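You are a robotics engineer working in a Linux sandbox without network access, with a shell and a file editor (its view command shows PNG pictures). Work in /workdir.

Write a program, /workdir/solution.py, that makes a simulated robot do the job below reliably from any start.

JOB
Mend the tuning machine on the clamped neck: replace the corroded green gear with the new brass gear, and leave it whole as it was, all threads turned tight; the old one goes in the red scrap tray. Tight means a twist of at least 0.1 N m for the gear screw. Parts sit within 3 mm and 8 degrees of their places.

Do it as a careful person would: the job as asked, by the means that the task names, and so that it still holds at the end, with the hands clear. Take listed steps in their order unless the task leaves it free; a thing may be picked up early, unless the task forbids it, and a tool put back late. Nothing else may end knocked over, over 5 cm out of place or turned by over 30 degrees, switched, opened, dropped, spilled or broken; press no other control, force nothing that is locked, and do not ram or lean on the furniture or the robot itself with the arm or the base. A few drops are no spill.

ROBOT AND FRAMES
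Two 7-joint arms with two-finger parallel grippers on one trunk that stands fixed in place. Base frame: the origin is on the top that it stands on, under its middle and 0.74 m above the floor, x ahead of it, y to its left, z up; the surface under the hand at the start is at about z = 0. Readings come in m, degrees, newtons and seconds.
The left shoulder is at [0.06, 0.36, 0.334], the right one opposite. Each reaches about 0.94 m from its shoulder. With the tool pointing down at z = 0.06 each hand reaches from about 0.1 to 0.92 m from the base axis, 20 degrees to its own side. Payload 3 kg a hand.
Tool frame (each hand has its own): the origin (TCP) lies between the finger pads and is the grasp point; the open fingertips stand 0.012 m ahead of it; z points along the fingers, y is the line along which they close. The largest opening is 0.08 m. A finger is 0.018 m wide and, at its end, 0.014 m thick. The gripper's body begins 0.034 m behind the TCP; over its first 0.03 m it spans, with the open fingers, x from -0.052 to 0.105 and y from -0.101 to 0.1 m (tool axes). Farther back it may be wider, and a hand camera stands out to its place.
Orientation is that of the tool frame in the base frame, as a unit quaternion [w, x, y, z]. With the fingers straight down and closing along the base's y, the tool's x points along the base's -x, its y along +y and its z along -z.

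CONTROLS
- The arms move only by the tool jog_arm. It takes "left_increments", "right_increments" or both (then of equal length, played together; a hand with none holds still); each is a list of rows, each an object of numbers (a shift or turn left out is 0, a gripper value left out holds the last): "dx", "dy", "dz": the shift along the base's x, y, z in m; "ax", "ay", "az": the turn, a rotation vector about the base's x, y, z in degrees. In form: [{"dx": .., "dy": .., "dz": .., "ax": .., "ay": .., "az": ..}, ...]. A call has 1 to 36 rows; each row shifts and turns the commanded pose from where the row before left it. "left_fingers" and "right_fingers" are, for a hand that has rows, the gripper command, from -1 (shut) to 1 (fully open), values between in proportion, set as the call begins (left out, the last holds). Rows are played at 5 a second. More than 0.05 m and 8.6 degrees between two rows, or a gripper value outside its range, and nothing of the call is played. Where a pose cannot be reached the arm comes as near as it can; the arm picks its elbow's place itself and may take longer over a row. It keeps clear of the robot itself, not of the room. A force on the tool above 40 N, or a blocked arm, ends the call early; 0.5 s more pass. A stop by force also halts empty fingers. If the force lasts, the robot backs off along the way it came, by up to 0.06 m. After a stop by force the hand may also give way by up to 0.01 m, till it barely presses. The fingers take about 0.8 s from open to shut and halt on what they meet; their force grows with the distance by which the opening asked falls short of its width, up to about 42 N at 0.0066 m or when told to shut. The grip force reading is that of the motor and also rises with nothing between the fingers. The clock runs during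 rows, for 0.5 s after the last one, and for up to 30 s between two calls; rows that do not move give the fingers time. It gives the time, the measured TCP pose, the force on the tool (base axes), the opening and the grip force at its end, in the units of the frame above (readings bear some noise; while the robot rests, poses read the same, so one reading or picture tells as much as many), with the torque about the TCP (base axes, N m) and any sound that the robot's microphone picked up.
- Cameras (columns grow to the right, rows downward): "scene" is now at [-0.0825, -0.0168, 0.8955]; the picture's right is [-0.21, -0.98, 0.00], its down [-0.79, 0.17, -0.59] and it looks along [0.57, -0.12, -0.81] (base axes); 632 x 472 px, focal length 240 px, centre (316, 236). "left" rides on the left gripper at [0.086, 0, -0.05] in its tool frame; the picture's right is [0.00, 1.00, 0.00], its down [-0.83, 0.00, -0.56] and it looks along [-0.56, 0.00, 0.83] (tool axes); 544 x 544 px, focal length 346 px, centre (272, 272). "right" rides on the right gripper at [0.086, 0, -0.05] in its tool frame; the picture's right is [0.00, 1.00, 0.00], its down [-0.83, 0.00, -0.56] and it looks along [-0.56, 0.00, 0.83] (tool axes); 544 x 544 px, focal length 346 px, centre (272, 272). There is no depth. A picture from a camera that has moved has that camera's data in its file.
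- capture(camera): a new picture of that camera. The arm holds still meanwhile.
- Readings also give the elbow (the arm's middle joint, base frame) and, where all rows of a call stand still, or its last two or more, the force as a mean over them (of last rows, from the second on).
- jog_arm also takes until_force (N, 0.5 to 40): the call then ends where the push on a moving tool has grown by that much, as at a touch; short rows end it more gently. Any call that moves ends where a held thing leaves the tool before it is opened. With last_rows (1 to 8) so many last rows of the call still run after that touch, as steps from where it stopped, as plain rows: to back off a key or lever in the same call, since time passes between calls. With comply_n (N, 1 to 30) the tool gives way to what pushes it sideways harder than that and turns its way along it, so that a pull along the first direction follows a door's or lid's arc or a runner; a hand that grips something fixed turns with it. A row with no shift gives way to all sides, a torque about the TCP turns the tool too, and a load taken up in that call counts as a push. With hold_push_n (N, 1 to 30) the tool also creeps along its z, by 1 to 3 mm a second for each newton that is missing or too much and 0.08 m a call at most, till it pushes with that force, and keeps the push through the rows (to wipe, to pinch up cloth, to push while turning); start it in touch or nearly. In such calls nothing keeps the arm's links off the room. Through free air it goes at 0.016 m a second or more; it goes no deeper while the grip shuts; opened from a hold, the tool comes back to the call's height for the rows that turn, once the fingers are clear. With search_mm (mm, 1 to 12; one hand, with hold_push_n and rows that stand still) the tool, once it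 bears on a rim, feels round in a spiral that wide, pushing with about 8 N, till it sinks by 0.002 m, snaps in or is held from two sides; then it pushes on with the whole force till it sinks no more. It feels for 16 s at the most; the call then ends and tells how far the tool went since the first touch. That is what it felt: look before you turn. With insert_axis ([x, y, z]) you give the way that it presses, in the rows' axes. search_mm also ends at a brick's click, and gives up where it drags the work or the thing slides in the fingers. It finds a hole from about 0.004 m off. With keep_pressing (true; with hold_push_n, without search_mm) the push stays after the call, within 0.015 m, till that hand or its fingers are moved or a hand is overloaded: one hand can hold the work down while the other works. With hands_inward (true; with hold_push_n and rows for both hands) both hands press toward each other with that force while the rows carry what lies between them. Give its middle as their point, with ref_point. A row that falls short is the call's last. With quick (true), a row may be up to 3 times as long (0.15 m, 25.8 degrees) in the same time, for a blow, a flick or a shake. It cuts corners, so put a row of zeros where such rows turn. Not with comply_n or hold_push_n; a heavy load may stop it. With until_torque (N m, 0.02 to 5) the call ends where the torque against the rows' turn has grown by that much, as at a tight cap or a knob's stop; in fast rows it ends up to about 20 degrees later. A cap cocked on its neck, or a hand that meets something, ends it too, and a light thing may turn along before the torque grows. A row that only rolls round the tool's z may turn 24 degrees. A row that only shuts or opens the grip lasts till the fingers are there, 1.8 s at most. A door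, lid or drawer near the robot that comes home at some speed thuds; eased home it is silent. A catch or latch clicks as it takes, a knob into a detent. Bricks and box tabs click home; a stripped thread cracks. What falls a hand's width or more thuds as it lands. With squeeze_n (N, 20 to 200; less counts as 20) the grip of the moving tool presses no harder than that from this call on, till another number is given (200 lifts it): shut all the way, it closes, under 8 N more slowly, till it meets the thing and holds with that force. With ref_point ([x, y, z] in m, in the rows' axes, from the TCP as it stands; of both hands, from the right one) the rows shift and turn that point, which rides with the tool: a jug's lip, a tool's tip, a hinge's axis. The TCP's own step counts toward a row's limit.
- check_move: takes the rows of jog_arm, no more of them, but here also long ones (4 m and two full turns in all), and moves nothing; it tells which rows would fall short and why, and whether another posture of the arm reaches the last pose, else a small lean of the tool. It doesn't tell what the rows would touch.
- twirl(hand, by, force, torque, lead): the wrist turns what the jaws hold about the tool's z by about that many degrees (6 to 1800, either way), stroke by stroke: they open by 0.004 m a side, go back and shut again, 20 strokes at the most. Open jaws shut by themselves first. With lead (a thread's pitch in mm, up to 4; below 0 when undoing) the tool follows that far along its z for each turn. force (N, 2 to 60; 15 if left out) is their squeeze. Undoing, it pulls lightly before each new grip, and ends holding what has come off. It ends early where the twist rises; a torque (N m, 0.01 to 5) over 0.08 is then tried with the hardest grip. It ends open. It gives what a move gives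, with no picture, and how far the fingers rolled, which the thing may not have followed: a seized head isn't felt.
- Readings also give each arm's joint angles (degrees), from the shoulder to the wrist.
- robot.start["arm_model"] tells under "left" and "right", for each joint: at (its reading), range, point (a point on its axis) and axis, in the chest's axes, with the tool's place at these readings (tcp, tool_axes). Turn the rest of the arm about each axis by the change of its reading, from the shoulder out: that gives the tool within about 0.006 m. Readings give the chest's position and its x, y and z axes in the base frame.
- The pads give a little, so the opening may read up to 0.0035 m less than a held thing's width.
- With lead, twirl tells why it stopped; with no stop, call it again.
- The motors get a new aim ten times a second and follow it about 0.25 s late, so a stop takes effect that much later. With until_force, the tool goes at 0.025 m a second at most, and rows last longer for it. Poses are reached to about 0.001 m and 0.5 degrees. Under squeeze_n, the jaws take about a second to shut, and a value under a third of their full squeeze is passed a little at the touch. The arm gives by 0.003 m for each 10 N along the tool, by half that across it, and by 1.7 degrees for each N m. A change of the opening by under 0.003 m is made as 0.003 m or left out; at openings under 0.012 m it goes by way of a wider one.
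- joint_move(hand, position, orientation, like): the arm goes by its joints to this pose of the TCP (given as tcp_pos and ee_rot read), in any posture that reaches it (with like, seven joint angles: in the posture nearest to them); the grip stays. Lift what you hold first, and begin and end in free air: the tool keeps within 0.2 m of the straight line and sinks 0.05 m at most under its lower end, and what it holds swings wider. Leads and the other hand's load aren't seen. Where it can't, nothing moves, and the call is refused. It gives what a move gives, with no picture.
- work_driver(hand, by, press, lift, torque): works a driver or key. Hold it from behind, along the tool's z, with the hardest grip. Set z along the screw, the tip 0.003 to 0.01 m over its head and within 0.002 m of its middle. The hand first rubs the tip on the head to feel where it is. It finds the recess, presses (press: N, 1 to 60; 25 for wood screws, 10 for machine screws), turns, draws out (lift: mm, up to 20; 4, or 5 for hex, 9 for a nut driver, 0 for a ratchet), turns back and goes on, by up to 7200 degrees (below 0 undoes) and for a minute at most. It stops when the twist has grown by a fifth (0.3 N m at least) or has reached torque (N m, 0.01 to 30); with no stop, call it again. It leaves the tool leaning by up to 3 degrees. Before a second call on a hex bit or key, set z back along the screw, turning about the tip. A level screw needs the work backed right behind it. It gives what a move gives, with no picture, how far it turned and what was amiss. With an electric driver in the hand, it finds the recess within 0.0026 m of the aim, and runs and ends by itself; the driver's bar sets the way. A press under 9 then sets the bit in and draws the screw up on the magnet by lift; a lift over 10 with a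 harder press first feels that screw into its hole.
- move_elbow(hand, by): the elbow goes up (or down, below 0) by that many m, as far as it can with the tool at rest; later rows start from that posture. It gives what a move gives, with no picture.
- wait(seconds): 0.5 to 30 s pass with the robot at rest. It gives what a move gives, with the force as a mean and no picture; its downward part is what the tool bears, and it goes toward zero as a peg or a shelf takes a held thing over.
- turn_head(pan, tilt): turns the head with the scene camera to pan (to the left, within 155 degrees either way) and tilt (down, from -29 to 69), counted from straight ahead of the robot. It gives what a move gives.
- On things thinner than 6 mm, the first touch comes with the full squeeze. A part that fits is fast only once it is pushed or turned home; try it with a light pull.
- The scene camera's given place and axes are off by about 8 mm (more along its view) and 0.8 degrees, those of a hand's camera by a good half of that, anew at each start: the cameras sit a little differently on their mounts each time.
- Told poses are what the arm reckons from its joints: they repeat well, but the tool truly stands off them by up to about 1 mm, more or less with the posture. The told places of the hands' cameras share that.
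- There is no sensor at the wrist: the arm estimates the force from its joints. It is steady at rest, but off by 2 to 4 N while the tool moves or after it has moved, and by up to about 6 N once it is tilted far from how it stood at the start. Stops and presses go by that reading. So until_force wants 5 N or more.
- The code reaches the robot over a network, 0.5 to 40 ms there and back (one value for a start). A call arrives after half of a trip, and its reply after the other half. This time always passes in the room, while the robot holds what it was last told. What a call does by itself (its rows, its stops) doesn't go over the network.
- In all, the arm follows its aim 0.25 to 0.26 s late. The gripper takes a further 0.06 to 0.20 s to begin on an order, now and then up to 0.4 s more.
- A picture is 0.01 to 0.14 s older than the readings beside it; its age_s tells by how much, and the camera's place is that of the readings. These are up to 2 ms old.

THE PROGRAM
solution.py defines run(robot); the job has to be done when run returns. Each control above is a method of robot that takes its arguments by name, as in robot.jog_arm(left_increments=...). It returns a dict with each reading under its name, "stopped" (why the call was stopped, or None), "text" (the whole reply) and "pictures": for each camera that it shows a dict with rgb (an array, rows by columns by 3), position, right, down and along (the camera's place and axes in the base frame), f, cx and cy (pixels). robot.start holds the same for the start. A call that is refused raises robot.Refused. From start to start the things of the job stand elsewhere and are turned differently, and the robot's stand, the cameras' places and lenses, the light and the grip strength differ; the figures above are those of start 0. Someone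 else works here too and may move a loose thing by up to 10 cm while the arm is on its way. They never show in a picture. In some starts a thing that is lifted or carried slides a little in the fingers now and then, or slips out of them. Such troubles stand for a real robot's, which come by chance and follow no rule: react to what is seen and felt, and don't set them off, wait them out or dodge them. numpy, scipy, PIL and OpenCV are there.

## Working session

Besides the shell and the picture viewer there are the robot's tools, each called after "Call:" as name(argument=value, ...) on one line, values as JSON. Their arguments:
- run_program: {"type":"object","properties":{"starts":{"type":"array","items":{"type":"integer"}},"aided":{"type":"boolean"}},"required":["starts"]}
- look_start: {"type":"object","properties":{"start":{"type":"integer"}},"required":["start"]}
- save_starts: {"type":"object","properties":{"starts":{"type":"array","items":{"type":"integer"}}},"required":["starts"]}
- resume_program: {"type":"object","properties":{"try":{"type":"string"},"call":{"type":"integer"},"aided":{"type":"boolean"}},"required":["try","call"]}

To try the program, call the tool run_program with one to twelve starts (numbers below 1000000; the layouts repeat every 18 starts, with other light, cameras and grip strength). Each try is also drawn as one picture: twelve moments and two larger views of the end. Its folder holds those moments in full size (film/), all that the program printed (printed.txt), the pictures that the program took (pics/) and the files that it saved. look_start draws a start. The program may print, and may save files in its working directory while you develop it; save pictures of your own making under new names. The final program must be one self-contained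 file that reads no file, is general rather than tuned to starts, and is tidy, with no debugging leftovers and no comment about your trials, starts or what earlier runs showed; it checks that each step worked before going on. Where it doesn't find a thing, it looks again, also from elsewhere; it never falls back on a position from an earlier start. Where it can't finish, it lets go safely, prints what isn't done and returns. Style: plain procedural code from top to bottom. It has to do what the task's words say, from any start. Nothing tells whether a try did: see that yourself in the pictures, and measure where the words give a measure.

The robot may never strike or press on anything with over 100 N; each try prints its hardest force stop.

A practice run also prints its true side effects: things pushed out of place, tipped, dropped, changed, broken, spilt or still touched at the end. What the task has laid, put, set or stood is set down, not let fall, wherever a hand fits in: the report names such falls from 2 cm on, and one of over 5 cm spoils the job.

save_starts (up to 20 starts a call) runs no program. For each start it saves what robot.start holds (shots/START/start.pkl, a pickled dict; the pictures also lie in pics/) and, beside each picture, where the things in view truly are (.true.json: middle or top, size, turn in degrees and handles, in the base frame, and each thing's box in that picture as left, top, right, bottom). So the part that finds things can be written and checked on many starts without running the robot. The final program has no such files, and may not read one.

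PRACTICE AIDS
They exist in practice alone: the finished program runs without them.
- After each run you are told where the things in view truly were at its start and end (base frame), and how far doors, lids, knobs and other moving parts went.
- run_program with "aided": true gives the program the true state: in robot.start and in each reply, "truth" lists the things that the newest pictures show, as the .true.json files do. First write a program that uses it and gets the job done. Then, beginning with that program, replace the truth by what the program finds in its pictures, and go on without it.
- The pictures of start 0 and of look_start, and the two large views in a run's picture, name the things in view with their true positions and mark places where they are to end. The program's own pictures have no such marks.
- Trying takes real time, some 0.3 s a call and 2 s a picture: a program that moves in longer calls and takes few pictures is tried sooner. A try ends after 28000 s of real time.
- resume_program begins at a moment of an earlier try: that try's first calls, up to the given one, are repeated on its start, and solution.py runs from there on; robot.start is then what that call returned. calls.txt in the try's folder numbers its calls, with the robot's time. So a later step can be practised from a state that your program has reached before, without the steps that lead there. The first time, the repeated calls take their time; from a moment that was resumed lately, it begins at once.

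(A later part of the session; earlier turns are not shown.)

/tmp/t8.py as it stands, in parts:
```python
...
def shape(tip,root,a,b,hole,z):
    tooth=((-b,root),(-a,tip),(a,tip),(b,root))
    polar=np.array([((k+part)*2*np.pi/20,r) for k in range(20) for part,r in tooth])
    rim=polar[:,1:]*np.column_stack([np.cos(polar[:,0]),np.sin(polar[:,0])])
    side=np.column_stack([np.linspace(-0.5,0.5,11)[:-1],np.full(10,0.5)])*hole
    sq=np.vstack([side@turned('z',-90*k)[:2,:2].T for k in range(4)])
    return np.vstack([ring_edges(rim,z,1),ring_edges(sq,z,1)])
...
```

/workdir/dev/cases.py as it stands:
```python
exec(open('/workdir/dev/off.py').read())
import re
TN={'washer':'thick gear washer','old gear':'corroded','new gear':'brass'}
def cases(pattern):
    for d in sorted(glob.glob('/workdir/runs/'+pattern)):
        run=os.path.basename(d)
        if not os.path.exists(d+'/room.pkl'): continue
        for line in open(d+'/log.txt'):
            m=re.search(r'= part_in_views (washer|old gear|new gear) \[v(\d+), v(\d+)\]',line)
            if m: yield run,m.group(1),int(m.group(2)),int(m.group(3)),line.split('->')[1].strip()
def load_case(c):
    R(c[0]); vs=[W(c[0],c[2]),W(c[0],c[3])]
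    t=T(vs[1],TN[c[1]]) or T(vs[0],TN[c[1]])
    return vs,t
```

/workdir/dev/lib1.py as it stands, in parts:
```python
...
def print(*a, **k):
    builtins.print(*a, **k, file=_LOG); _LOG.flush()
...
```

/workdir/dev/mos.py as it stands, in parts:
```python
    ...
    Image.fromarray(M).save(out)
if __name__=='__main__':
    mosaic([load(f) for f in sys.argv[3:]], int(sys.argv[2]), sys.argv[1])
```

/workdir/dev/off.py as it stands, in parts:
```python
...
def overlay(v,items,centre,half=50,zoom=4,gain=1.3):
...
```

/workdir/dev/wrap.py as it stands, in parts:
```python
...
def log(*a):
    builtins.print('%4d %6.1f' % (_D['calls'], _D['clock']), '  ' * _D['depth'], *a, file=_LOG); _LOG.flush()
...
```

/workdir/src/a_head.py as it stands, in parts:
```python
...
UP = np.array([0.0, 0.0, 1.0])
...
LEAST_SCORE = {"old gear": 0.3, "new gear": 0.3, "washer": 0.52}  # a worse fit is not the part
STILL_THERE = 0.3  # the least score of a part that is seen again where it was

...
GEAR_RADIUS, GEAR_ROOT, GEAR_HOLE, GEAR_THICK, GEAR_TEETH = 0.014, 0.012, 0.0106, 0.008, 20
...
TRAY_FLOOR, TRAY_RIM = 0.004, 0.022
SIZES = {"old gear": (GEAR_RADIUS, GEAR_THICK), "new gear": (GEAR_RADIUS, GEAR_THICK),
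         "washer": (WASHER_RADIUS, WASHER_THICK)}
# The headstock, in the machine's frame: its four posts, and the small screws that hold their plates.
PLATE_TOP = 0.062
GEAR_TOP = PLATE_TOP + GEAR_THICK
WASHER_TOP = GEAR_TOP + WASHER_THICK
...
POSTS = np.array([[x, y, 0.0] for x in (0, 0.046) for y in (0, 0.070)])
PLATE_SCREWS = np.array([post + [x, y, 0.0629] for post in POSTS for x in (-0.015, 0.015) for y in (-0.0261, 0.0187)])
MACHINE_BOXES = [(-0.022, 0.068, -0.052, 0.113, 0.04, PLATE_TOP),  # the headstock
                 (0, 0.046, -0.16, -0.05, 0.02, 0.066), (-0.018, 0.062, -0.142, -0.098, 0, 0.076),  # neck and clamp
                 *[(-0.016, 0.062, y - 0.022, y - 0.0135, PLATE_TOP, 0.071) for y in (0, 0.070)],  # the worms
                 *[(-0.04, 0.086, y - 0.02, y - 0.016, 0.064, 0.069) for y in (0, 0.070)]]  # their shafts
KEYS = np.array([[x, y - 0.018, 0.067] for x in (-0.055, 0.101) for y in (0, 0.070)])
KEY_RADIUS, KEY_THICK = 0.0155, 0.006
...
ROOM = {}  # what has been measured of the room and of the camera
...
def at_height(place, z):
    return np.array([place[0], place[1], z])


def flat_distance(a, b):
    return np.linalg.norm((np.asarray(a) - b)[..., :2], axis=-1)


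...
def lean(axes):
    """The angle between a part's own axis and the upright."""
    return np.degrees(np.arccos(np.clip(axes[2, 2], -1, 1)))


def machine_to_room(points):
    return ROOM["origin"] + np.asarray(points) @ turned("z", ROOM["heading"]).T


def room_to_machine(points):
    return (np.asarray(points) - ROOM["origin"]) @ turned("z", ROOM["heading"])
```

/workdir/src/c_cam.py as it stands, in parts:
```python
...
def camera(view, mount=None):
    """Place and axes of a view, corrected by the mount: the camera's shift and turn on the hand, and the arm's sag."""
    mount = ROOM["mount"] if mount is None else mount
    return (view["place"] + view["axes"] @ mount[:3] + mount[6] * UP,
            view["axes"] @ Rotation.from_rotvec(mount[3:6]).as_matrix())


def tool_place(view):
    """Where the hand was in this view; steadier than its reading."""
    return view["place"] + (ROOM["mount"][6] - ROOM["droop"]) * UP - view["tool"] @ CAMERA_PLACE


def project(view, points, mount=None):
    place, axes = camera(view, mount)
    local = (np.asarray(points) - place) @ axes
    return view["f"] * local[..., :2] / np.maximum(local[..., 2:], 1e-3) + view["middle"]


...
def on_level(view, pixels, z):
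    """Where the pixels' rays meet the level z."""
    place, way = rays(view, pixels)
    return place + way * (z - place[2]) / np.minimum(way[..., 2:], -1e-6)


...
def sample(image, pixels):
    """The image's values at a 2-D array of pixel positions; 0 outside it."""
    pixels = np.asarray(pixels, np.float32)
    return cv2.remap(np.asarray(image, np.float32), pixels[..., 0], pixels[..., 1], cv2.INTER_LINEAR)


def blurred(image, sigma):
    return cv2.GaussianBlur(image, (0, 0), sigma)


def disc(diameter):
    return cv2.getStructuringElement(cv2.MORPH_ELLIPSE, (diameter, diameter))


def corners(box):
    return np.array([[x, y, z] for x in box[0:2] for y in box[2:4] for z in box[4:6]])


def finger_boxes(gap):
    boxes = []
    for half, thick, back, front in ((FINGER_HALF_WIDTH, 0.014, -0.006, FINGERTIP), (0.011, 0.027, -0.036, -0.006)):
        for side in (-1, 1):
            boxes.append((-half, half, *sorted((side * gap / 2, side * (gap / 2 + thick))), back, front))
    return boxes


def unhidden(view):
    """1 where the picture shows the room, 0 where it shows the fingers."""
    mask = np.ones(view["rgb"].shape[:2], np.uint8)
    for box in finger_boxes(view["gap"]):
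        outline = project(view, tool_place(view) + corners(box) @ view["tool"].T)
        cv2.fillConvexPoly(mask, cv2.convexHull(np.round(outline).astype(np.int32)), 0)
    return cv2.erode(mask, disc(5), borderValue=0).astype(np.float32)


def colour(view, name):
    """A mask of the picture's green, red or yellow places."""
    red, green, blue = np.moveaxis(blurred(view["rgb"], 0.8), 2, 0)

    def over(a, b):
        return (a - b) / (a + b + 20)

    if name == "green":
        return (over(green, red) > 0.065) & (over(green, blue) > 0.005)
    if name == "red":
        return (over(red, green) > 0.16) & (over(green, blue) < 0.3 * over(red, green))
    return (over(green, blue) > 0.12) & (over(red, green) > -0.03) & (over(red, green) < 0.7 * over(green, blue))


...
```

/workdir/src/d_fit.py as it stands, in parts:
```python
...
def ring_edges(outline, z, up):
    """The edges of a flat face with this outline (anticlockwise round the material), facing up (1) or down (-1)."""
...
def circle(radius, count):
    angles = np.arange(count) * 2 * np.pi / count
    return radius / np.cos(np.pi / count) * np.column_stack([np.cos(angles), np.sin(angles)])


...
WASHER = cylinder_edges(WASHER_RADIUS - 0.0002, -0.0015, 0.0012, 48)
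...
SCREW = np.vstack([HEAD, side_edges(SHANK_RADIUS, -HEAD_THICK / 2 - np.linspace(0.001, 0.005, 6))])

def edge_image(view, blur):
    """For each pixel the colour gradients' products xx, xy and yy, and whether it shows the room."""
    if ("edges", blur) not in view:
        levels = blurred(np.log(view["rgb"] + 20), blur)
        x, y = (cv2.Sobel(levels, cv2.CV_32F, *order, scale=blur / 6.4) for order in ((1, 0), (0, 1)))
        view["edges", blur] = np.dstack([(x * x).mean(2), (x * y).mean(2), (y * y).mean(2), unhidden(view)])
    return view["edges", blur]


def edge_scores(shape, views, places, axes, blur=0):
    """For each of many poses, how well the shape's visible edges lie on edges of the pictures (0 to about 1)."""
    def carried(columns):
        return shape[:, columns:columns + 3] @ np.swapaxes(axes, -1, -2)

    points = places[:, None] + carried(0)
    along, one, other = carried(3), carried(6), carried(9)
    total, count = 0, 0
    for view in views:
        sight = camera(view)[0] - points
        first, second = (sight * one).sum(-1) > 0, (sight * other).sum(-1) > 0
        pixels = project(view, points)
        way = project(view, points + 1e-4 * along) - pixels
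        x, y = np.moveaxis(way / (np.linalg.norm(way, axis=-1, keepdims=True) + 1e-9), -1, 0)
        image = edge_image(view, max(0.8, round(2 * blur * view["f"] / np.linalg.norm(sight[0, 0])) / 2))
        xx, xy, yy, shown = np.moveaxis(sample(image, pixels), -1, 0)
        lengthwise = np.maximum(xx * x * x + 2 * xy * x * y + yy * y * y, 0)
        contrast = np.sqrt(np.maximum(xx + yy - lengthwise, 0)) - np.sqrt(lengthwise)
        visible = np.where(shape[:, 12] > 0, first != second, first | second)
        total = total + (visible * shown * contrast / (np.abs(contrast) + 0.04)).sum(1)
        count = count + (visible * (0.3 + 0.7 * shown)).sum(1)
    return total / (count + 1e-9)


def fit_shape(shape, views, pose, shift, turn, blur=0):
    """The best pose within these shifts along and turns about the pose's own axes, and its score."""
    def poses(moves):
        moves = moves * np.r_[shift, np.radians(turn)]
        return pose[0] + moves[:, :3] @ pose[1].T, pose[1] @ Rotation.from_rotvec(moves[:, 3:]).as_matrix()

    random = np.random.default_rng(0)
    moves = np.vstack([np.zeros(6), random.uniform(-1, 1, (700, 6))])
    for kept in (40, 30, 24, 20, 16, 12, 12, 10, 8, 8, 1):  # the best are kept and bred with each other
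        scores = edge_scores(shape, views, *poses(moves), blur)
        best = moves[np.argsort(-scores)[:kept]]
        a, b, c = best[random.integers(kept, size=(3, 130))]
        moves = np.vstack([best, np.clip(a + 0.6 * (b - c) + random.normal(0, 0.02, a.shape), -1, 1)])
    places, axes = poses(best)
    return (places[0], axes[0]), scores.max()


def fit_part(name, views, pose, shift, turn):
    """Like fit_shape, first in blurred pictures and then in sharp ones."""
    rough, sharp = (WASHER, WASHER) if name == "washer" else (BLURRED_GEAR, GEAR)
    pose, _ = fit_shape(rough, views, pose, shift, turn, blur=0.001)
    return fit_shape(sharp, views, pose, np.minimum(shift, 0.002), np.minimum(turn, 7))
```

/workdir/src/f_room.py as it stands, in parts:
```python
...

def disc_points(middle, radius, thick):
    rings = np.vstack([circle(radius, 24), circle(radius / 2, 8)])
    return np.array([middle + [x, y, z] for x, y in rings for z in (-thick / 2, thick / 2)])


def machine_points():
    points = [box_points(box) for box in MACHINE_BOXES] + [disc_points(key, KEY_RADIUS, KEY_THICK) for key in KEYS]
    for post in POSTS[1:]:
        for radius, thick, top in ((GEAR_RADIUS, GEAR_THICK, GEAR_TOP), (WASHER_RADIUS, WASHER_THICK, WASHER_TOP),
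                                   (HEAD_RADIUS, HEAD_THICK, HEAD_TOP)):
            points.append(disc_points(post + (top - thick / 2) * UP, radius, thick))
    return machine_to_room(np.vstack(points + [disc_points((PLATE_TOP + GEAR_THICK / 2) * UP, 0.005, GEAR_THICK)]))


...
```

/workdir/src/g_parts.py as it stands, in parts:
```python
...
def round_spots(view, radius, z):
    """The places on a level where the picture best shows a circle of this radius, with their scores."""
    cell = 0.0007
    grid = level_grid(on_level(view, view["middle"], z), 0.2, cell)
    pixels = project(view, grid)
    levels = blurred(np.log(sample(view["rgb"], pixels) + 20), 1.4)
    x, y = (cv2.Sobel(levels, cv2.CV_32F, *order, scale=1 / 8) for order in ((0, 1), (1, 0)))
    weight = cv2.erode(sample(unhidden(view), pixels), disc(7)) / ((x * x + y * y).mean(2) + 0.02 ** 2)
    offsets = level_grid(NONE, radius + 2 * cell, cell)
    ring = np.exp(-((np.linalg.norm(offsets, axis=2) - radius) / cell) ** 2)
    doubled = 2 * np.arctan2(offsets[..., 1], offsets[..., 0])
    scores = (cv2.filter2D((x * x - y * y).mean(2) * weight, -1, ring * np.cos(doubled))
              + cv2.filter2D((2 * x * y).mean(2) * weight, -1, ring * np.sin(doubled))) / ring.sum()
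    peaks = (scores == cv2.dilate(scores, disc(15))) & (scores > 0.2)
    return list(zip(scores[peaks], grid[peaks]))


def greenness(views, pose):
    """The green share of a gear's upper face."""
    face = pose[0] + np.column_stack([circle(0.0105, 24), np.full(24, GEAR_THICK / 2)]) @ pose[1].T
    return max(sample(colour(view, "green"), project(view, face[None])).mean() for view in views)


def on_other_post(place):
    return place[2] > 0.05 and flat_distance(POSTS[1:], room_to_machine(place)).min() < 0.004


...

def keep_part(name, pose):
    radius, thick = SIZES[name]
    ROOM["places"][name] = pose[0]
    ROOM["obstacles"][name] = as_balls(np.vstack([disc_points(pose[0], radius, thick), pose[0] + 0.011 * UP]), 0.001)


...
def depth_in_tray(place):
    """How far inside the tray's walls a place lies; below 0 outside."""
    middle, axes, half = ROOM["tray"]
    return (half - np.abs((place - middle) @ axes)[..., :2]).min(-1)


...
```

View /tmp/o.png

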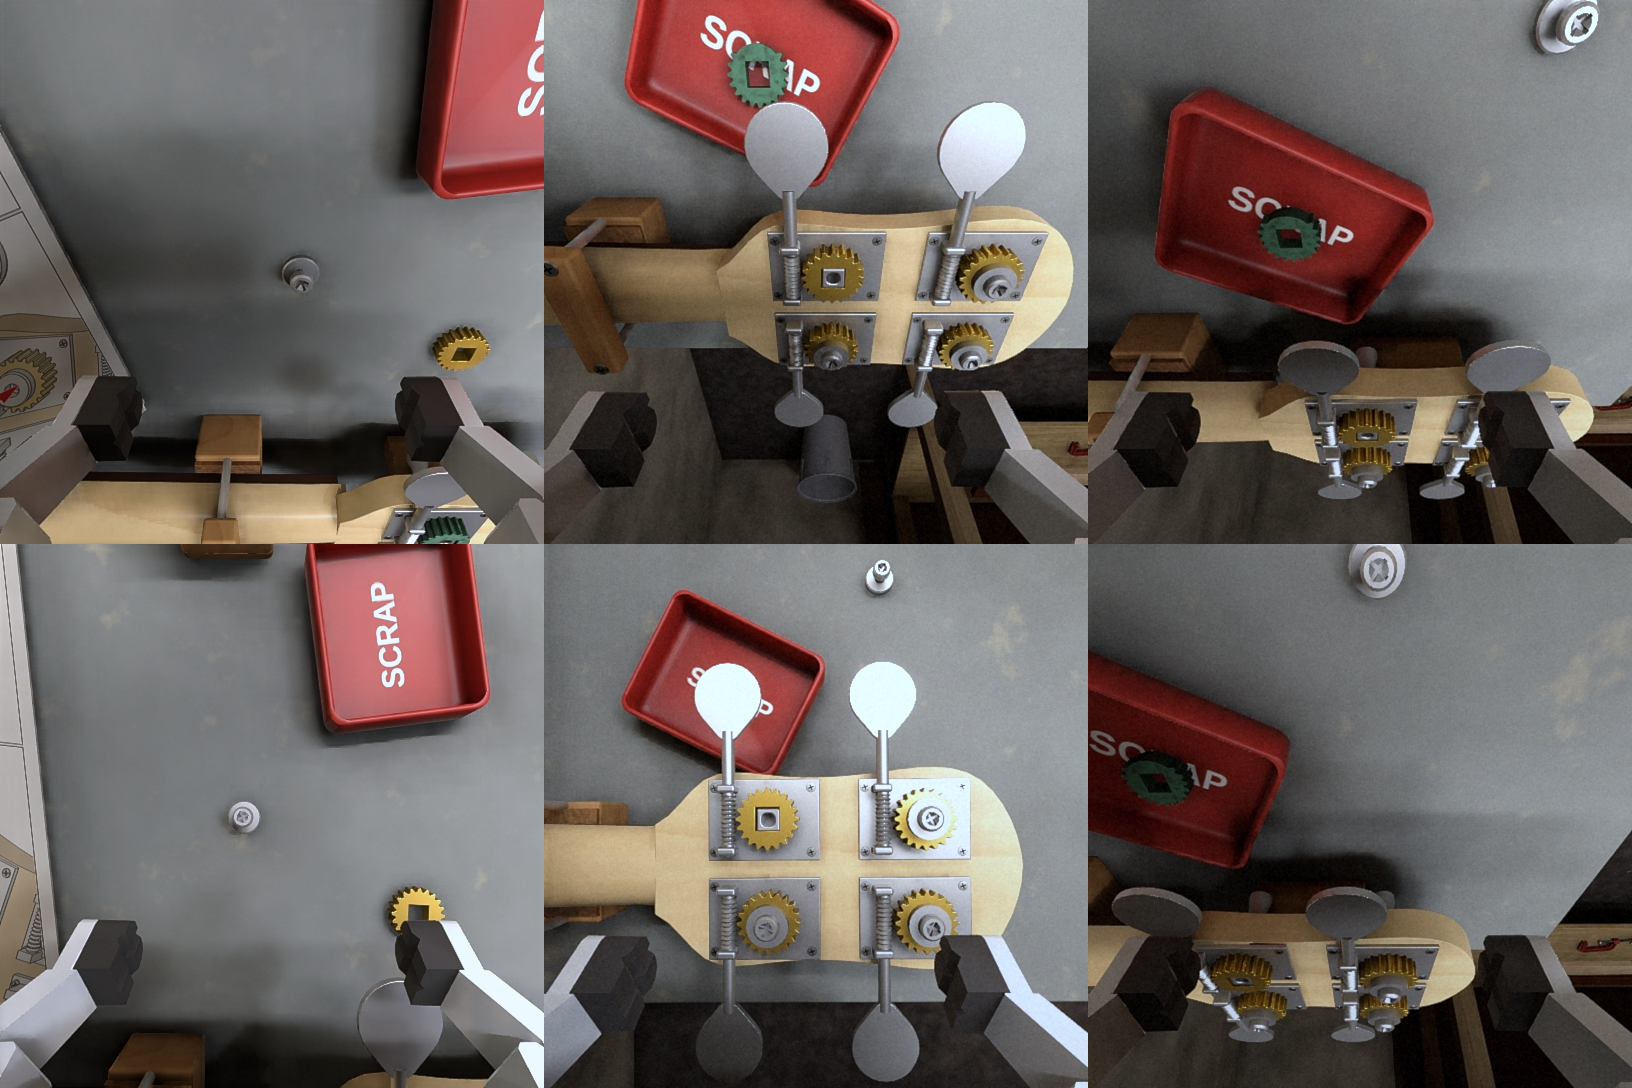

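```bash
cd /workdir && cat > /tmp/sub.py <<'EOF'
def sub(f,a,b):
    f='/workdir/'+f; s=open(f).read(); assert s.count(a)==1,(f,a,s.count(a)); open(f,'w').write(s.replace(a,b))
def between(f,a,b,new):
    f='/workdir/'+f; s=open(f).read(); i=s.index(a); j=s.index(b,i) if b else len(s); open(f,'w').write(s[:i]+new+s[j:])
EOF
cp /tmp/sub.py dev/sub.py; python - <<'EOF'
exec(open('/workdir/dev/sub.py').read())
between('src/c_cam.py','def unhidden','def colour','''def uncovered(view, bodies):
    """0 where the picture shows one of these convex bodies, each given by its points, and 1 elsewhere."""
    mask = np.ones(view["rgb"].shape[:2], np.uint8)
    for points in bodies:
        outline = np.clip(project(view, points), -1e4, 1e4)
        cv2.fillConvexPoly(mask, cv2.convexHull(np.round(outline).astype(np.int32)), 0)
    return cv2.erode(mask, disc(5), borderValue=0).astype(np.float32)


def unhidden(view, z=np.inf):
    """1 where the picture shows the level z, 0 where the fingers or the machine hide it."""
    low = z < MACHINE_UNDERSIDE
    if ("shown", low) not in view:
        bodies = [tool_place(view) + corners(box) @ view["tool"].T for box in finger_boxes(view["gap"])]
        view["shown", low] = uncovered(view, bodies + [machine_to_room(body) for body in machine_bodies() if low])
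    return view["shown", low]


''')
sub('src/c_cam.py','''def finger_boxes(gap):''','''def disc_points(middle, radius, thick):
    rings = np.vstack([circle(radius, 24), circle(radius / 2, 8)])
    return np.array([middle + [x, y, z] for x, y in rings for z in (-thick / 2, thick / 2)])


def machine_bodies():
    return [corners(box) for box in MACHINE_BOXES] + [disc_points(key, KEY_RADIUS, KEY_THICK) for key in KEYS]


def finger_boxes(gap):''')
between('src/f_room.py','def disc_points','def machine_points','')
sub('src/a_head.py','PLATE_TOP = 0.062\n','MACHINE_UNDERSIDE, PLATE_TOP = 0.04, 0.062\n')
sub('src/a_head.py','(-0.022, 0.068, -0.052, 0.113, 0.04, PLATE_TOP)','(-0.022, 0.068, -0.052, 0.113, MACHINE_UNDERSIDE, PLATE_TOP)')
between('src/d_fit.py','def edge_image','def fit_shape','''def edge_image(view, blur):
    """For each pixel the colour gradients' products xx, xy and yy."""
    if ("edges", blur) not in view:
        levels = blurred(np.log(view["rgb"] + 20), blur)
        x, y = (cv2.Sobel(levels, cv2.CV_32F, *order, scale=blur / 6.4) for order in ((1, 0), (0, 1)))
        view["edges", blur] = np.dstack([(x * x).mean(2), (x * y).mean(2), (y * y).mean(2)])
    return view["edges", blur]


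def edge_scores(shape, views, places, axes, blur=0):
    """For each of many poses, how well the shape's visible edges lie on edges of the pictures (0 to about 1)."""
    def carried(columns):
        return shape[:, columns:columns + 3] @ np.swapaxes(axes, -1, -2)

    points = places[:, None] + carried(0)
    along, one, other = carried(3), carried(6), carried(9)
    total, count = 0, 0
    for view in views:
        sight = camera(view)[0] - points
        first, second = (sight * one).sum(-1) > 0, (sight * other).sum(-1) > 0
        visible = np.where(shape[:, 12] > 0, first != second, first | second)
        pixels, distance = project(view, points), np.linalg.norm(sight[0, 0])
        way = project(view, points + 1e-4 * along) - pixels
        x, y = np.moveaxis(way / (np.linalg.norm(way, axis=-1, keepdims=True) + 1e-9), -1, 0)
        image = edge_image(view, max(0.8, round(2 * blur * view["f"] / distance) / 2))
        xx, xy, yy = np.moveaxis(sample(image, pixels), -1, 0)
        lengthwise = np.maximum(xx * x * x + 2 * xy * x * y + yy * y * y, 0)
        contrast = np.sqrt(np.maximum(xx + yy - lengthwise, 0)) - np.sqrt(lengthwise)
        shown = sample(unhidden(view, places[0, 2]), pixels)
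        if shape is not SCREW:  # seen edge-on, a flat part would fit any straight line
            shown *= np.clip((sight[:, :1] @ axes[:, :, 2:])[:, 0] / distance / 0.25 - 1, 0, 1)
        total = total + (visible * shown * contrast / (np.abs(contrast) + 0.04)).sum(1)
        count = count + (visible * (0.3 + 0.7 * shown)).sum(1)
    return total / (count + 1e-9)


''')
sub('src/g_parts.py','sample(unhidden(view), pixels), disc(7))','sample(unhidden(view, z), pixels), disc(7))')
between('src/g_parts.py','def on_other_post','def keep_part','''def part_of_machine(place):
    """Whether a round thing at this place is a key, or belongs to one of the other posts."""
    local = room_to_machine(place)
    return place[2] > MACHINE_UNDERSIDE and (flat_distance(POSTS[1:], local).min() < 0.005
                                             or flat_distance(KEYS, local).min() < 0.012)


def floor_under(place):
    return PLATE_TOP if place[2] > PLATE_TOP - 0.005 else TRAY_FLOOR if depth_in_tray(place) > 0 else 0


def resting_pose(name, views, place):
    """The pose of a part that lies near this place, level on what bears it or else leaning, and its score."""
    radius, thick = SIZES[name]
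    spin = 0 if name == "washer" else 45
    pose, score = fit_part(name, views, (place, np.eye(3)), (0.002, 0.002, 0.009), (0, 0, spin))
    leaning, leaning_score = fit_part(name, views, pose, (0.002, 0.002, 0.005), (35, 35, spin / 2))
    lowest = leaning[0][2] - thick / 2 * leaning[1][2, 2] - radius * np.sin(np.radians(lean(leaning[1])))
    if leaning_score > score + 0.06 and lean(leaning[1]) > 8 and lowest > floor_under(leaning[0]) - 0.002:
        return leaning, leaning_score
    for level in (floor_under(pose[0]), GEAR_TOP):
        if abs(level + thick / 2 - pose[0][2]) < 0.0035:
            pose = fit_part(name, views, (at_height(pose[0], level + thick / 2), pose[1]), (0.002, 0.002, 0), (0, 0, 2))[0]
    return pose, score


def likely_places(name, views):
    """Places on the table and on the headstock where the views show a round thing of the part's size, the best first."""
    radius, thick = SIZES[name]
    ring = ring_edges(circle(radius - 0.0007, 40), thick / 2, 1)
    found = []
    for view in views:
        for level in (0.002 + thick, PLATE_TOP + 0.004 + thick):
            for _, spot in sorted(round_spots(view, radius - 0.0007, level), key=lambda spot: -spot[0])[:12]:
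                tops = on_level(view, project(view, spot), level + np.linspace(-0.008, 0.016, 25)[:, None])
                scores = edge_scores(ring, views, tops - thick / 2 * UP, np.tile(np.eye(3), (len(tops), 1, 1)), blur=0.001)
                found.append((-scores.max(), *(tops[scores.argmax()] - thick / 2 * UP)))
    return np.reshape(sorted(found), (-1, 4))[:, 1:]


def part_in_views(name, views):
    """The part's pose, or None if these views do not show it. The place where it was last is tried first."""
    tried, best = [], (None, LEAST_SCORE[name])
    for place in [*ROOM["places"].get(name, np.zeros((0, 3))).reshape(-1, 3), *likely_places(name, views)]:
        if (part_of_machine(place) or any(np.linalg.norm(place - other) < 0.005 for other in tried)
                or name != "washer" and (greenness(views, place) > 0.3) != (name == "old gear")):
            continue
        tried.append(place)
        pose, score = resting_pose(name, views, place)
        if score > best[1] and not part_of_machine(pose[0]):
            best = pose, score
        if len(tried) == 6 or best[1] > SURE_SCORE:
            break
    return best[0]


''')
between('src/g_parts.py','def greenness','def part_of_machine','''def greenness(views, place):
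    """The green share of the upper face of a gear at this place."""
    face = place + np.column_stack([circle(0.0105, 24), np.full(24, GEAR_THICK / 2)])
    return max(sample(colour(view, "green"), project(view, face[None])).mean() for view in views)


''')
sub('src/a_head.py','STILL_THERE = 0.3','SURE_SCORE = 0.6  # after such a fit no other place is tried\nSTILL_THERE = 0.3')
EOF
cat > dev/det.py <<'EOF'
exec(open('/workdir/dev/cases.py').read())
from multiprocessing import Pool
cv2.setNumThreads(1)
_rp=resting_pose; LOG=[]
def resting_pose(*a):
    r=_rp(*a); LOG.append(r); return r
SURE_SCORE=9
def one(c):
    vs,t=load_case(c); ROOM['places']={}; LOG.clear(); t0=time.time()
    p=part_in_views(c[1],vs)
    tc=np.array(t['centre']) if t else np.array([9,9,9.])
    good=[(k,s,q) for k,(q,s) in enumerate(LOG) if np.linalg.norm(q[0]-tc)<0.005]; bad=[(s,q) for q,s in LOG if np.linalg.norm(q[0]-tc)>=0.005]
    b=max(bad,key=lambda x:x[0]) if bad else None
    ok=(p is not None and np.linalg.norm(p[0]-tc)<0.0025 and abs(lean(p[1])-min(t['tilt'],180-t['tilt']))<8) or (p is None and t is None)
    return '%s %-12s %-8s %d true %s %s | good %s | bad %s | %.1fs'%('   ' if ok else 'XXX',c[0],c[1],c[2],np.round((tc-ROOM['origin'])*1e3) if t else None,t and t['tilt'],' '.join('#%d %.2f %s l%.0f'%(k,s,np.round((q[0]-tc)*1e3,1),lean(q[1])) for k,s,q in good[:1]), b and '%.2f %s'%(b[0],np.round((b[1][0]-ROOM['origin'])*1e3)),time.time()-t0)
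if __name__=='__main__':
    cs=[c for p in sys.argv[2:] for c in cases(p) if sys.argv[1] in c[1] or sys.argv[1]=='all']
    for l in Pool(2).imap(one,cs): print(re.sub(r'  +',' ',l),flush=True)
EOF
export OMP_NUM_THREADS=1 OPENBLAS_NUM_THREADS=1; time python dev/det.py all '020_*'
```

```text
 020_start0 new gear 17 true [-79. 13. 4.] 0 | good #0 0.58 [ 0.8 -0. 0. ] l0 | bad 0.12 [-37. -92. 66.] | 3.0s
 020_start0 washer 28 true [ 0. 0. 72.] 0 | good #0 0.71 [ 0.6 -0.7 0. ] l0 | bad 0.37 [-75. 15. 7.] | 3.6s
 020_start0 washer 31 true [-130. -80. 2.] 0 | good #1 0.60 [ 1. -0.1 0. ] l0 | bad 0.40 [-100. -21. 82.] | 3.1s
 020_start0 old gear 34 true [-1. 0. 66.] 0 | good #0 0.51 [ 0.4 -0.1 0. ] l0 | bad 0.18 [-5. -1. 74.] | 1.5s
 020_start0 old gear 38 true [-227. -2. 8.] 0 | good #0 0.54 [ 0.5 -0.3 0. ] l0 | bad None | 1.3s
 020_start0 new gear 40 true [-79. 13. 4.] 0 | good #0 0.71 [ 0.6 -0.3 0. ] l0 | bad 0.13 [-80. 18. 74.] | 3.2s
 020_start1 new gear 17 true [-258. 53. 4.] 0 | good #0 0.85 [-0.9 0. 0. ] l0 | bad 0.46 [-253. 49. 17.] | 3.0s
 020_start1 washer 26 true [ 1. 0. 72.] 0 | good #0 0.71 [-0.6 -0.4 0. ] l0 | bad 0.39 [71. 38. 74.] | 3.5s
 020_start1 washer 29 true [-131. 20. 2.] 0 | good #0 0.63 [-0.3 -0.2 0. ] l0 | bad 0.39 [-159. -103. 6.] | 3.5s
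 020_start1 old gear 32 true [ 1. 0. 66.] 0 | good #0 0.61 [-0.7 -0.3 0. ] l0 | bad None | 1.2s
 020_start1 old gear 36 true [-175. -85. 8.] 0 | good #0 0.59 [-0.2 -0.3 0. ] l0 | bad None | 1.3s
 020_start1 new gear 38 true [-258. 53. 4.] 0 | good #0 0.82 [-0.7 0.2 0. ] l0 | bad 0.18 [-125. 19. -9.] | 3.0s
 020_start1 new gear 43 true [ 1. 0. 66.] 0 | good #0 0.65 [-1.1 -0. 0. ] l0 | bad 0.31 [44. 67. 74.] | 3.0s
 020_start1 washer 45 true [-131. 20. 2.] 0 | good #0 0.59 [ 0. -0.3 0. ] l0 | bad 0.46 [-173. -84. 11.] | 3.2s
 020_start2 new gear 17 true [-217. -15. 4.] 0 | good #0 0.77 [-0.4 0.2 0. ] l0 | bad 0.13 [-112. -163. 66.] | 3.3s
 020_start2 washer 28 true [-1. 1. 72.] 0 | good #0 0.62 [ 0.4 -0. 0. ] l0 | bad 0.32 [71. -8. 72.] | 3.7s
 020_start2 washer 31 true [-153. 62. 2.] 0 | good #0 0.54 [0.4 0.1 0. ] l0 | bad 0.35 [-215. -15. 5.] | 3.2s
 020_start2 old gear 34 true [-0. 0. 66.] 0 | good #0 0.52 [ 0.4 -0.2 0. ] l0 | bad 0.26 [-5. -1. 74.] | 1.6s
 020_start2 old gear 38 true [-75. -35. 8.] 0 | good #0 0.56 [0.4 0.2 0. ] l0 | bad None | 1.3s
 020_start2 new gear 40 true [-217. -15. 4.] 0 | good #0 0.73 [ 0.2 -0.6 0. ] l0 | bad 0.14 [-114. -53. 14.] | 3.0s
 020_start2 new gear 45 true [-0. 0. 66.] 0 | good #1 0.56 [-0.2 -0.3 0. ] l0 | bad 0.26 [ 1. 70. 73.] | 3.4s
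XXX 020_start2 new gear 47 true [-0. 0. 66.] 0 | good | bad 0.20 [-97. -14. 73.] | 2.8s
XXX 020_start2 new gear 49 true [-0. 0. 66.] 0 | good | bad 0.17 [-36. -21. 16.] | 2.6s
 020_start2 new gear 52 true [-0. 0. 66.] 0 | good #0 0.56 [-0.9 0.7 0. ] l0 | bad 0.08 [126. -58. 4.] | 3.2s
 020_start2 washer 54 true [-153. 62. 2.] 0 | good #0 0.56 [ 0.5 -0.3 0. ] l0 | bad 0.32 [-73. -32. 12.] | 3.5s
 020_start2 washer 59 true [-0. 0. 72.] 0 | good #0 0.66 [0.4 0.1 0. ] l0 | bad 0.31 [ 75. -10. 64.] | 3.8s
 020_start3 new gear 17 true [-102. -91. 4.] 0 | good #0 0.47 [-1.6 -0.1 0. ] l0 | bad 0.13 [-43. -92. 66.] | 3.1s
 020_start3 washer 27 true [ 0. -0. 72.] 0 | good #0 0.70 [-0.8 0.1 0. ] l0 | bad 0.39 [-107. -94. 6.] | 3.7s
 020_start3 washer 30 true [-131. 101. 2.] 0 | good #0 0.57 [-0.1 -0.1 0. ] l0 | bad 0.41 [-271. 72. 6.] | 3.6s
 020_start3 old gear 33 true [ 0. -0. 66.] 0 | good #0 0.54 [-0.5 0.4 0. ] l0 | bad 0.31 [-5. -1. 74.] | 1.6s
 020_start3 old gear 37 true [-233. 31. 8.] 0 | good #0 0.53 [-0.4 -0.1 0. ] l0 | bad None | 1.8s
 020_start3 new gear 39 true [-102. -91. 4.] 0 | good #0 0.73 [-1.2 -0.1 0. ] l0 | bad 0.13 [-102. -86. 66.] | 3.1s
 020_start3 new gear 42 true [-130. -59. 4.] 0 | good #0 0.75 [-0.2 -0.1 0. ] l0 | bad 0.11 [-198. 1. 74.] | 3.2s
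 020_start3 new gear 49 true [ 0. -0. 66.] 0 | good #0 0.63 [-0.5 -0.1 0. ] l0 | bad 0.33 [-6. -1. 74.] | 3.5s
 020_start3 washer 51 true [-131. 101. 2.] 0 | good #1 0.53 [-0.3 -0. 0. ] l0 | bad 0.48 [-231. 35. 6.] | 3.6s
 020_start3 washer 55 true [ 0. -1. 72.] 0 | good #0 0.65 [0.1 0.4 0. ] l0 | bad 0.48 [71. 61. 71.] | 3.5s
 020_start4 new gear 17 true [-225. -62. 4.] 0 | good #0 0.81 [0.5 0.7 0. ] l0 | bad 0.23 [-6. -2. 66.] | 2.9s
 020_start4 washer 30 true [-1. -1. 72.] 0 | good #0 0.66 [0.9 1.4 0. ] l0 | bad 0.38 [-116. 75. 50.] | 3.3s
 020_start4 washer 33 true [-131. -83. 2.] 0 | good #0 0.63 [0.2 1.2 0. ] l0 | bad 0.41 [-187. -63. 79.] | 3.6s
 020_start4 old gear 36 true [-0. -1. 66.] 0 | good #0 0.56 [0.6 1.3 0. ] l0 | bad None | 1.5s
 020_start4 old gear 40 true [-127. 40. 8.] 0 | good #0 0.62 [0.7 1.8 0. ] l0 | bad None | 1.8s
 020_start4 new gear 42 true [-225. -62. 4.] 0 | good #0 0.72 [0.4 0.9 0. ] l0 | bad 0.15 [-66. 6. 4.] | 3.3s
 020_start4 new gear 49 true [-0. -1. 66.] 0 | good #0 0.60 [0.6 1.4 0. ] l0 | bad 0.27 [44. 64. 74.] | 3.3s
 020_start4 washer 51 true [-131. -83. 2.] 0 | good #1 0.58 [0.2 1.3 0. ] l0 | bad 0.42 [-127. 35. 6.] | 3.9s
 020_start4 washer 56 true [ 1. -2. 72.] 0 | good #0 0.66 [0.3 1.6 0. ] l0 | bad 0.42 [-115. 39. 25.] | 3.4s
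 020_start5 new gear 17 true [-168. -24. 4.] 0 | good #0 0.81 [-1.1 0.2 0. ] l0 | bad 0.22 [-5. -1. 66.] | 3.4s
 020_start5 washer 26 true [ 1. -0. 72.] 0 | good #0 0.69 [-0.6 0.3 0. ] l0 | bad 0.45 [-110. -10. 82.] | 3.5s
 020_start5 washer 29 true [-131. -80. 2.] 0 | good #3 0.64 [-0.8 -0. 0. ] l0 | bad 0.34 [-153. -41. 80.] | 3.4s
 020_start5 old gear 32 true [ 1. -0. 66.] 0 | good #0 0.53 [-1.3 0.2 0. ] l0 | bad 0.27 [-6. -1. 74.] | 1.7s
 020_start5 old gear 36 true [-129. 72. 8.] 0 | good #0 0.55 [-1.3 0.1 0. ] l0 | bad None | 1.3s
 020_start5 new gear 38 true [-168. -24. 4.] 0 | good #0 0.75 [-0.7 0.2 0. ] l0 | bad 0.14 [-169. 51. 19.] | 2.8s
 020_start5 new gear 45 true [ 1. -0. 66.] 0 | good #0 0.63 [-1.6 -0. 0. ] l0 | bad 0.31 [-6. -1. 74.] | 3.3s
 020_start5 washer 47 true [-131. -80. 2.] 0 | good #0 0.61 [-1. 0.1 0. ] l0 | bad 0.43 [-131. 20. 72.] | 3.4s
 020_start5 washer 53 true [ 1. 1. 72.] 0 | good #0 0.64 [-0.7 -0.2 0. ] l0 | bad 0.35 [-94. 56. 68.] | 3.4s
real	1m19.592s
user	2m34.176s
sys	0m1.898s
```

```bash
cd /workdir && cat > /tmp/a.py <<'EOF'
exec(open('/workdir/dev/cases.py').read())
from PIL import Image
ims=[]
for c in cases('020_*'):
    if c[1]!='washer': continue
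    vs,t=load_case(c); tc=np.array(t['centre'])
    if tc[2]>0.03 and len(ims)>4: continue
    p,s=resting_pose('washer',vs,tc)
    for v in vs: ims.append(overlay(v,[(WASHER,p)],p[0],half=32,zoom=4,gain=1.2))
n=6
ims+= [np.zeros_like(ims[0])]*(-len(ims)%n)
Image.fromarray(np.vstack([np.hstack(ims[k:k+n]) for k in range(0,len(ims),n)])).save('/tmp/o.png')
EOF
python /tmp/a.py
```

```text
(no output)
```

View /tmp/o.png

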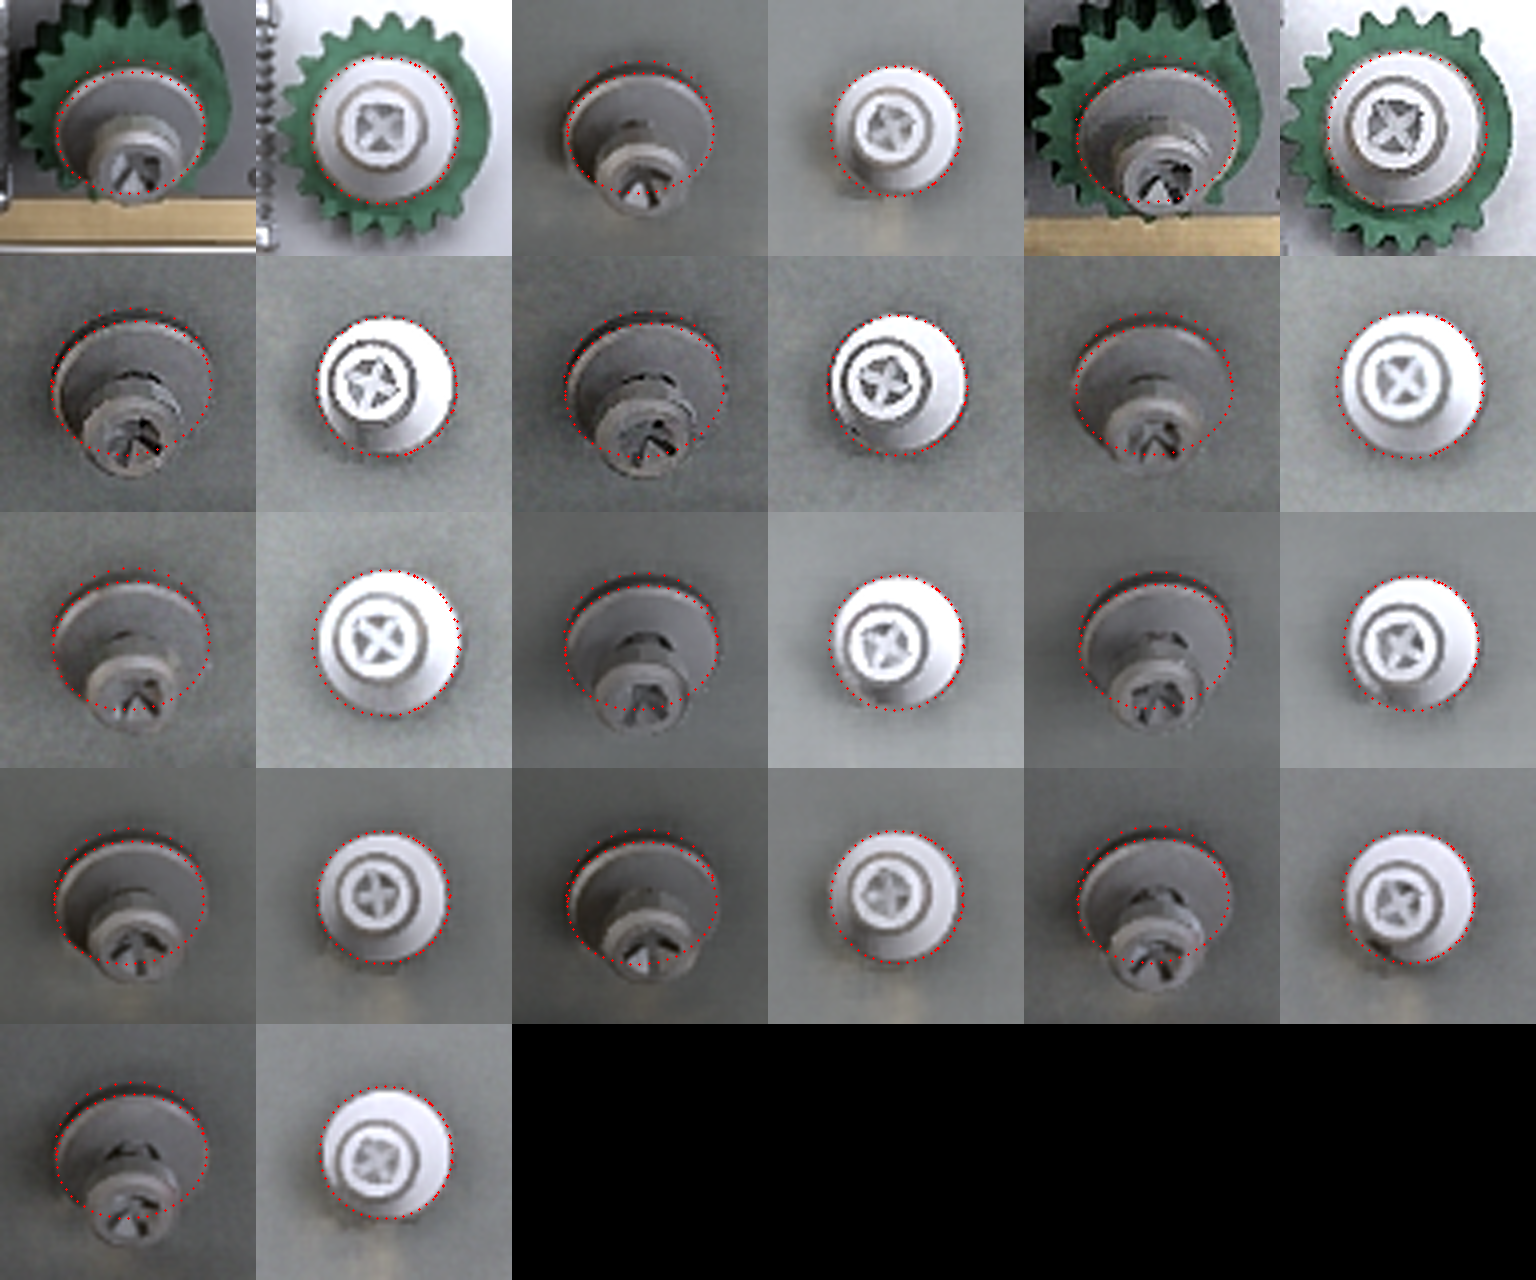

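```bash
cd /workdir && export OMP_NUM_THREADS=1 OPENBLAS_NUM_THREADS=1; for k in 0.02 0.01; do sed -i -E "s/np.abs\(contrast\) \+ [0-9.]+\)/np.abs(contrast) + $k)/" src/d_fit.py; echo k=$k; python dev/det.py washer '020_*' | sed -E 's/true \[[^]]*\]//' | awk '{print}' | cut -c1-110; done
```

```text
k=0.02
 020_start0 washer 28  0 | good #0 0.81 [ 0.6 -0.6 0. ] l0 | bad 0.48 [-76. 15. 6.] | 3.4s
 020_start0 washer 31  0 | good #1 0.70 [ 1. -0.1 0. ] l0 | bad 0.49 [-100. -21. 82.] | 3.4s
 020_start1 washer 26  0 | good #0 0.82 [-0.5 -0.4 0. ] l0 | bad 0.41 [ 58. -129. 65.] | 3.2s
 020_start1 washer 29  0 | good #0 0.72 [-0.3 -0.2 0. ] l0 | bad 0.47 [-159. -103. 6.] | 3.4s
 020_start1 washer 45  0 | good #0 0.69 [ 0.2 -0.3 0. ] l0 | bad 0.49 [-173. -83. 13.] | 3.7s
 020_start2 washer 28  0 | good #0 0.74 [ 0.4 -0. 0. ] l0 | bad 0.38 [73. -9. 68.] | 3.6s
 020_start2 washer 31  0 | good #0 0.63 [ 0.7 -0.6 0. ] l0 | bad 0.43 [-215. -15. 5.] | 3.7s
 020_start2 washer 54  0 | good #0 0.66 [ 0.4 -0.5 0. ] l0 | bad 0.46 [-90. 15. 22.] | 3.5s
 020_start2 washer 59  0 | good #0 0.78 [0.9 0.2 0. ] l0 | bad 0.38 [-78. -27. 72.] | 3.9s
 020_start3 washer 27  0 | good #0 0.79 [-0.7 0.1 0. ] l0 | bad 0.49 [-106. -93. 7.] | 3.7s
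XXX 020_start3 washer 30  0 | good #0 0.60 [-0. -0.3 -4. ] l0 | bad 0.41 [-59. 83. 80.] | 3.5s
XXX 020_start3 washer 51  0 | good #1 0.62 [ 0.1 -0.1 -4.5] l0 | bad 0.57 [-232. 38. 17.] | 3.4s
 020_start3 washer 55  0 | good #0 0.77 [0.1 0.2 0. ] l0 | bad 0.52 [72. -8. 68.] | 3.1s
 020_start4 washer 30  0 | good #0 0.76 [1.4 1.7 0. ] l0 | bad 0.40 [-137. 85. 16.] | 3.1s
 020_start4 washer 33  0 | good #0 0.73 [0.2 1.3 0. ] l0 | bad 0.41 [-220. -64. 8.] | 3.3s
 020_start4 washer 51  0 | good #1 0.68 [0.3 1.3 0. ] l0 | bad 0.53 [-129. 30. 8.] | 3.5s
 020_start4 washer 56  0 | good #0 0.78 [0.3 1.7 0. ] l0 | bad 0.50 [-121. 40. 15.] | 3.1s
 020_start5 washer 26  0 | good #0 0.78 [-0.5 0.3 0. ] l0 | bad 0.48 [-91. 108. 15.] | 3.6s
 020_start5 washer 29  0 | good #3 0.74 [-0.8 -0.2 0. ] l0 | bad 0.43 [-153. -41. 80.] | 3.5s
 020_start5 washer 47  0 | good #0 0.71 [-1.1 0.1 0. ] l0 | bad 0.50 [-131. 18. 76.] | 3.3s
 020_start5 washer 53  0 | good #0 0.75 [-0.7 -0.2 0. ] l0 | bad 0.49 [-94. 57. 69.] | 3.2s
k=0.01
 020_start0 washer 28  0 | good #1 0.88 [ 0.6 -0.6 0. ] l0 | bad 0.59 [-76. 15. 6.] | 3.2s
 020_start0 washer 31  0 | good #1 0.78 [ 1.2 -0. 0. ] l0 | bad 0.56 [-100. -21. 83.] | 3.1s
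 020_start1 washer 26  0 | good #0 0.89 [-0.2 -0.3 0. ] l0 | bad 0.46 [-12. 31. 64.] | 3.8s
 020_start1 washer 29  0 | good #0 0.79 [-0.3 -0.1 0. ] l0 | bad 0.53 [-159. -103. 6.] | 3.7s
 020_start1 washer 45  0 | good #0 0.76 [ 0.3 -0.3 0. ] l0 | bad 0.65 [-173. -84. 12.] | 3.6s
 020_start2 washer 28  0 | good #0 0.82 [ 0.8 -0.2 0. ] l0 | bad 0.45 [73. -8. 68.] | 3.5s
 020_start2 washer 31  0 | good #0 0.72 [ 0.8 -0.6 0. ] l0 | bad 0.50 [-215. -15. 5.] | 3.5s
 020_start2 washer 54  0 | good #0 0.75 [ 0.4 -0.5 0. ] l0 | bad 0.45 [-74. -31. 13.] | 3.3s
 020_start2 washer 59  0 | good #0 0.87 [1. 0.1 0. ] l0 | bad 0.55 [ 71. -10. 68.] | 3.7s
 020_start3 washer 27  0 | good #0 0.86 [-0.2 0.3 0. ] l0 | bad 0.59 [-106. -93. 7.] | 3.7s
XXX 020_start3 washer 30  0 | good #0 0.68 [ 0.1 -0.6 -3.7] l0 | bad 0.50 [-58. 82. 79.] | 3.2s
XXX 020_start3 washer 51  0 | good #1 0.70 [-0.1 0.5 -4. ] l0 | bad 0.57 [-232. 38. 17.] | 3.1s
 020_start3 washer 55  0 | good #0 0.85 [0.4 0.5 0. ] l0 | bad 0.60 [72. -9. 67.] | 3.2s
 020_start4 washer 30  0 | good #0 0.83 [1.5 1.8 0. ] l0 | bad 0.49 [-136. 87. 18.] | 3.3s
 020_start4 washer 33  0 | good #0 0.81 [0.2 1.5 0. ] l0 | bad 0.46 [-190. -64. 73.] | 3.3s
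 020_start4 washer 51  0 | good #1 0.75 [0.4 1.3 0. ] l0 | bad 0.62 [-129. 30. 8.] | 3.0s
 020_start4 washer 56  0 | good #0 0.86 [0.3 1.7 0. ] l0 | bad 0.56 [-121. 40. 14.] | 3.3s
 020_start5 washer 26  0 | good #0 0.85 [-0.4 0.3 0. ] l0 | bad 0.55 [-91. 108. 15.] | 3.6s
 020_start5 washer 29  0 | good #4 0.81 [-0.6 -0. 0. ] l0 | bad 0.51 [-152. -41. 81.] | 2.9s
 020_start5 washer 47  0 | good #0 0.78 [-1.1 0.1 0. ] l0 | bad 0.59 [-132. -78. 55.] | 3.3s
 020_start5 washer 53  0 | good #0 0.83 [-0.6 -0.2 0. ] l0 | bad 0.61 [73. -9. 68.] | 3.4s
```

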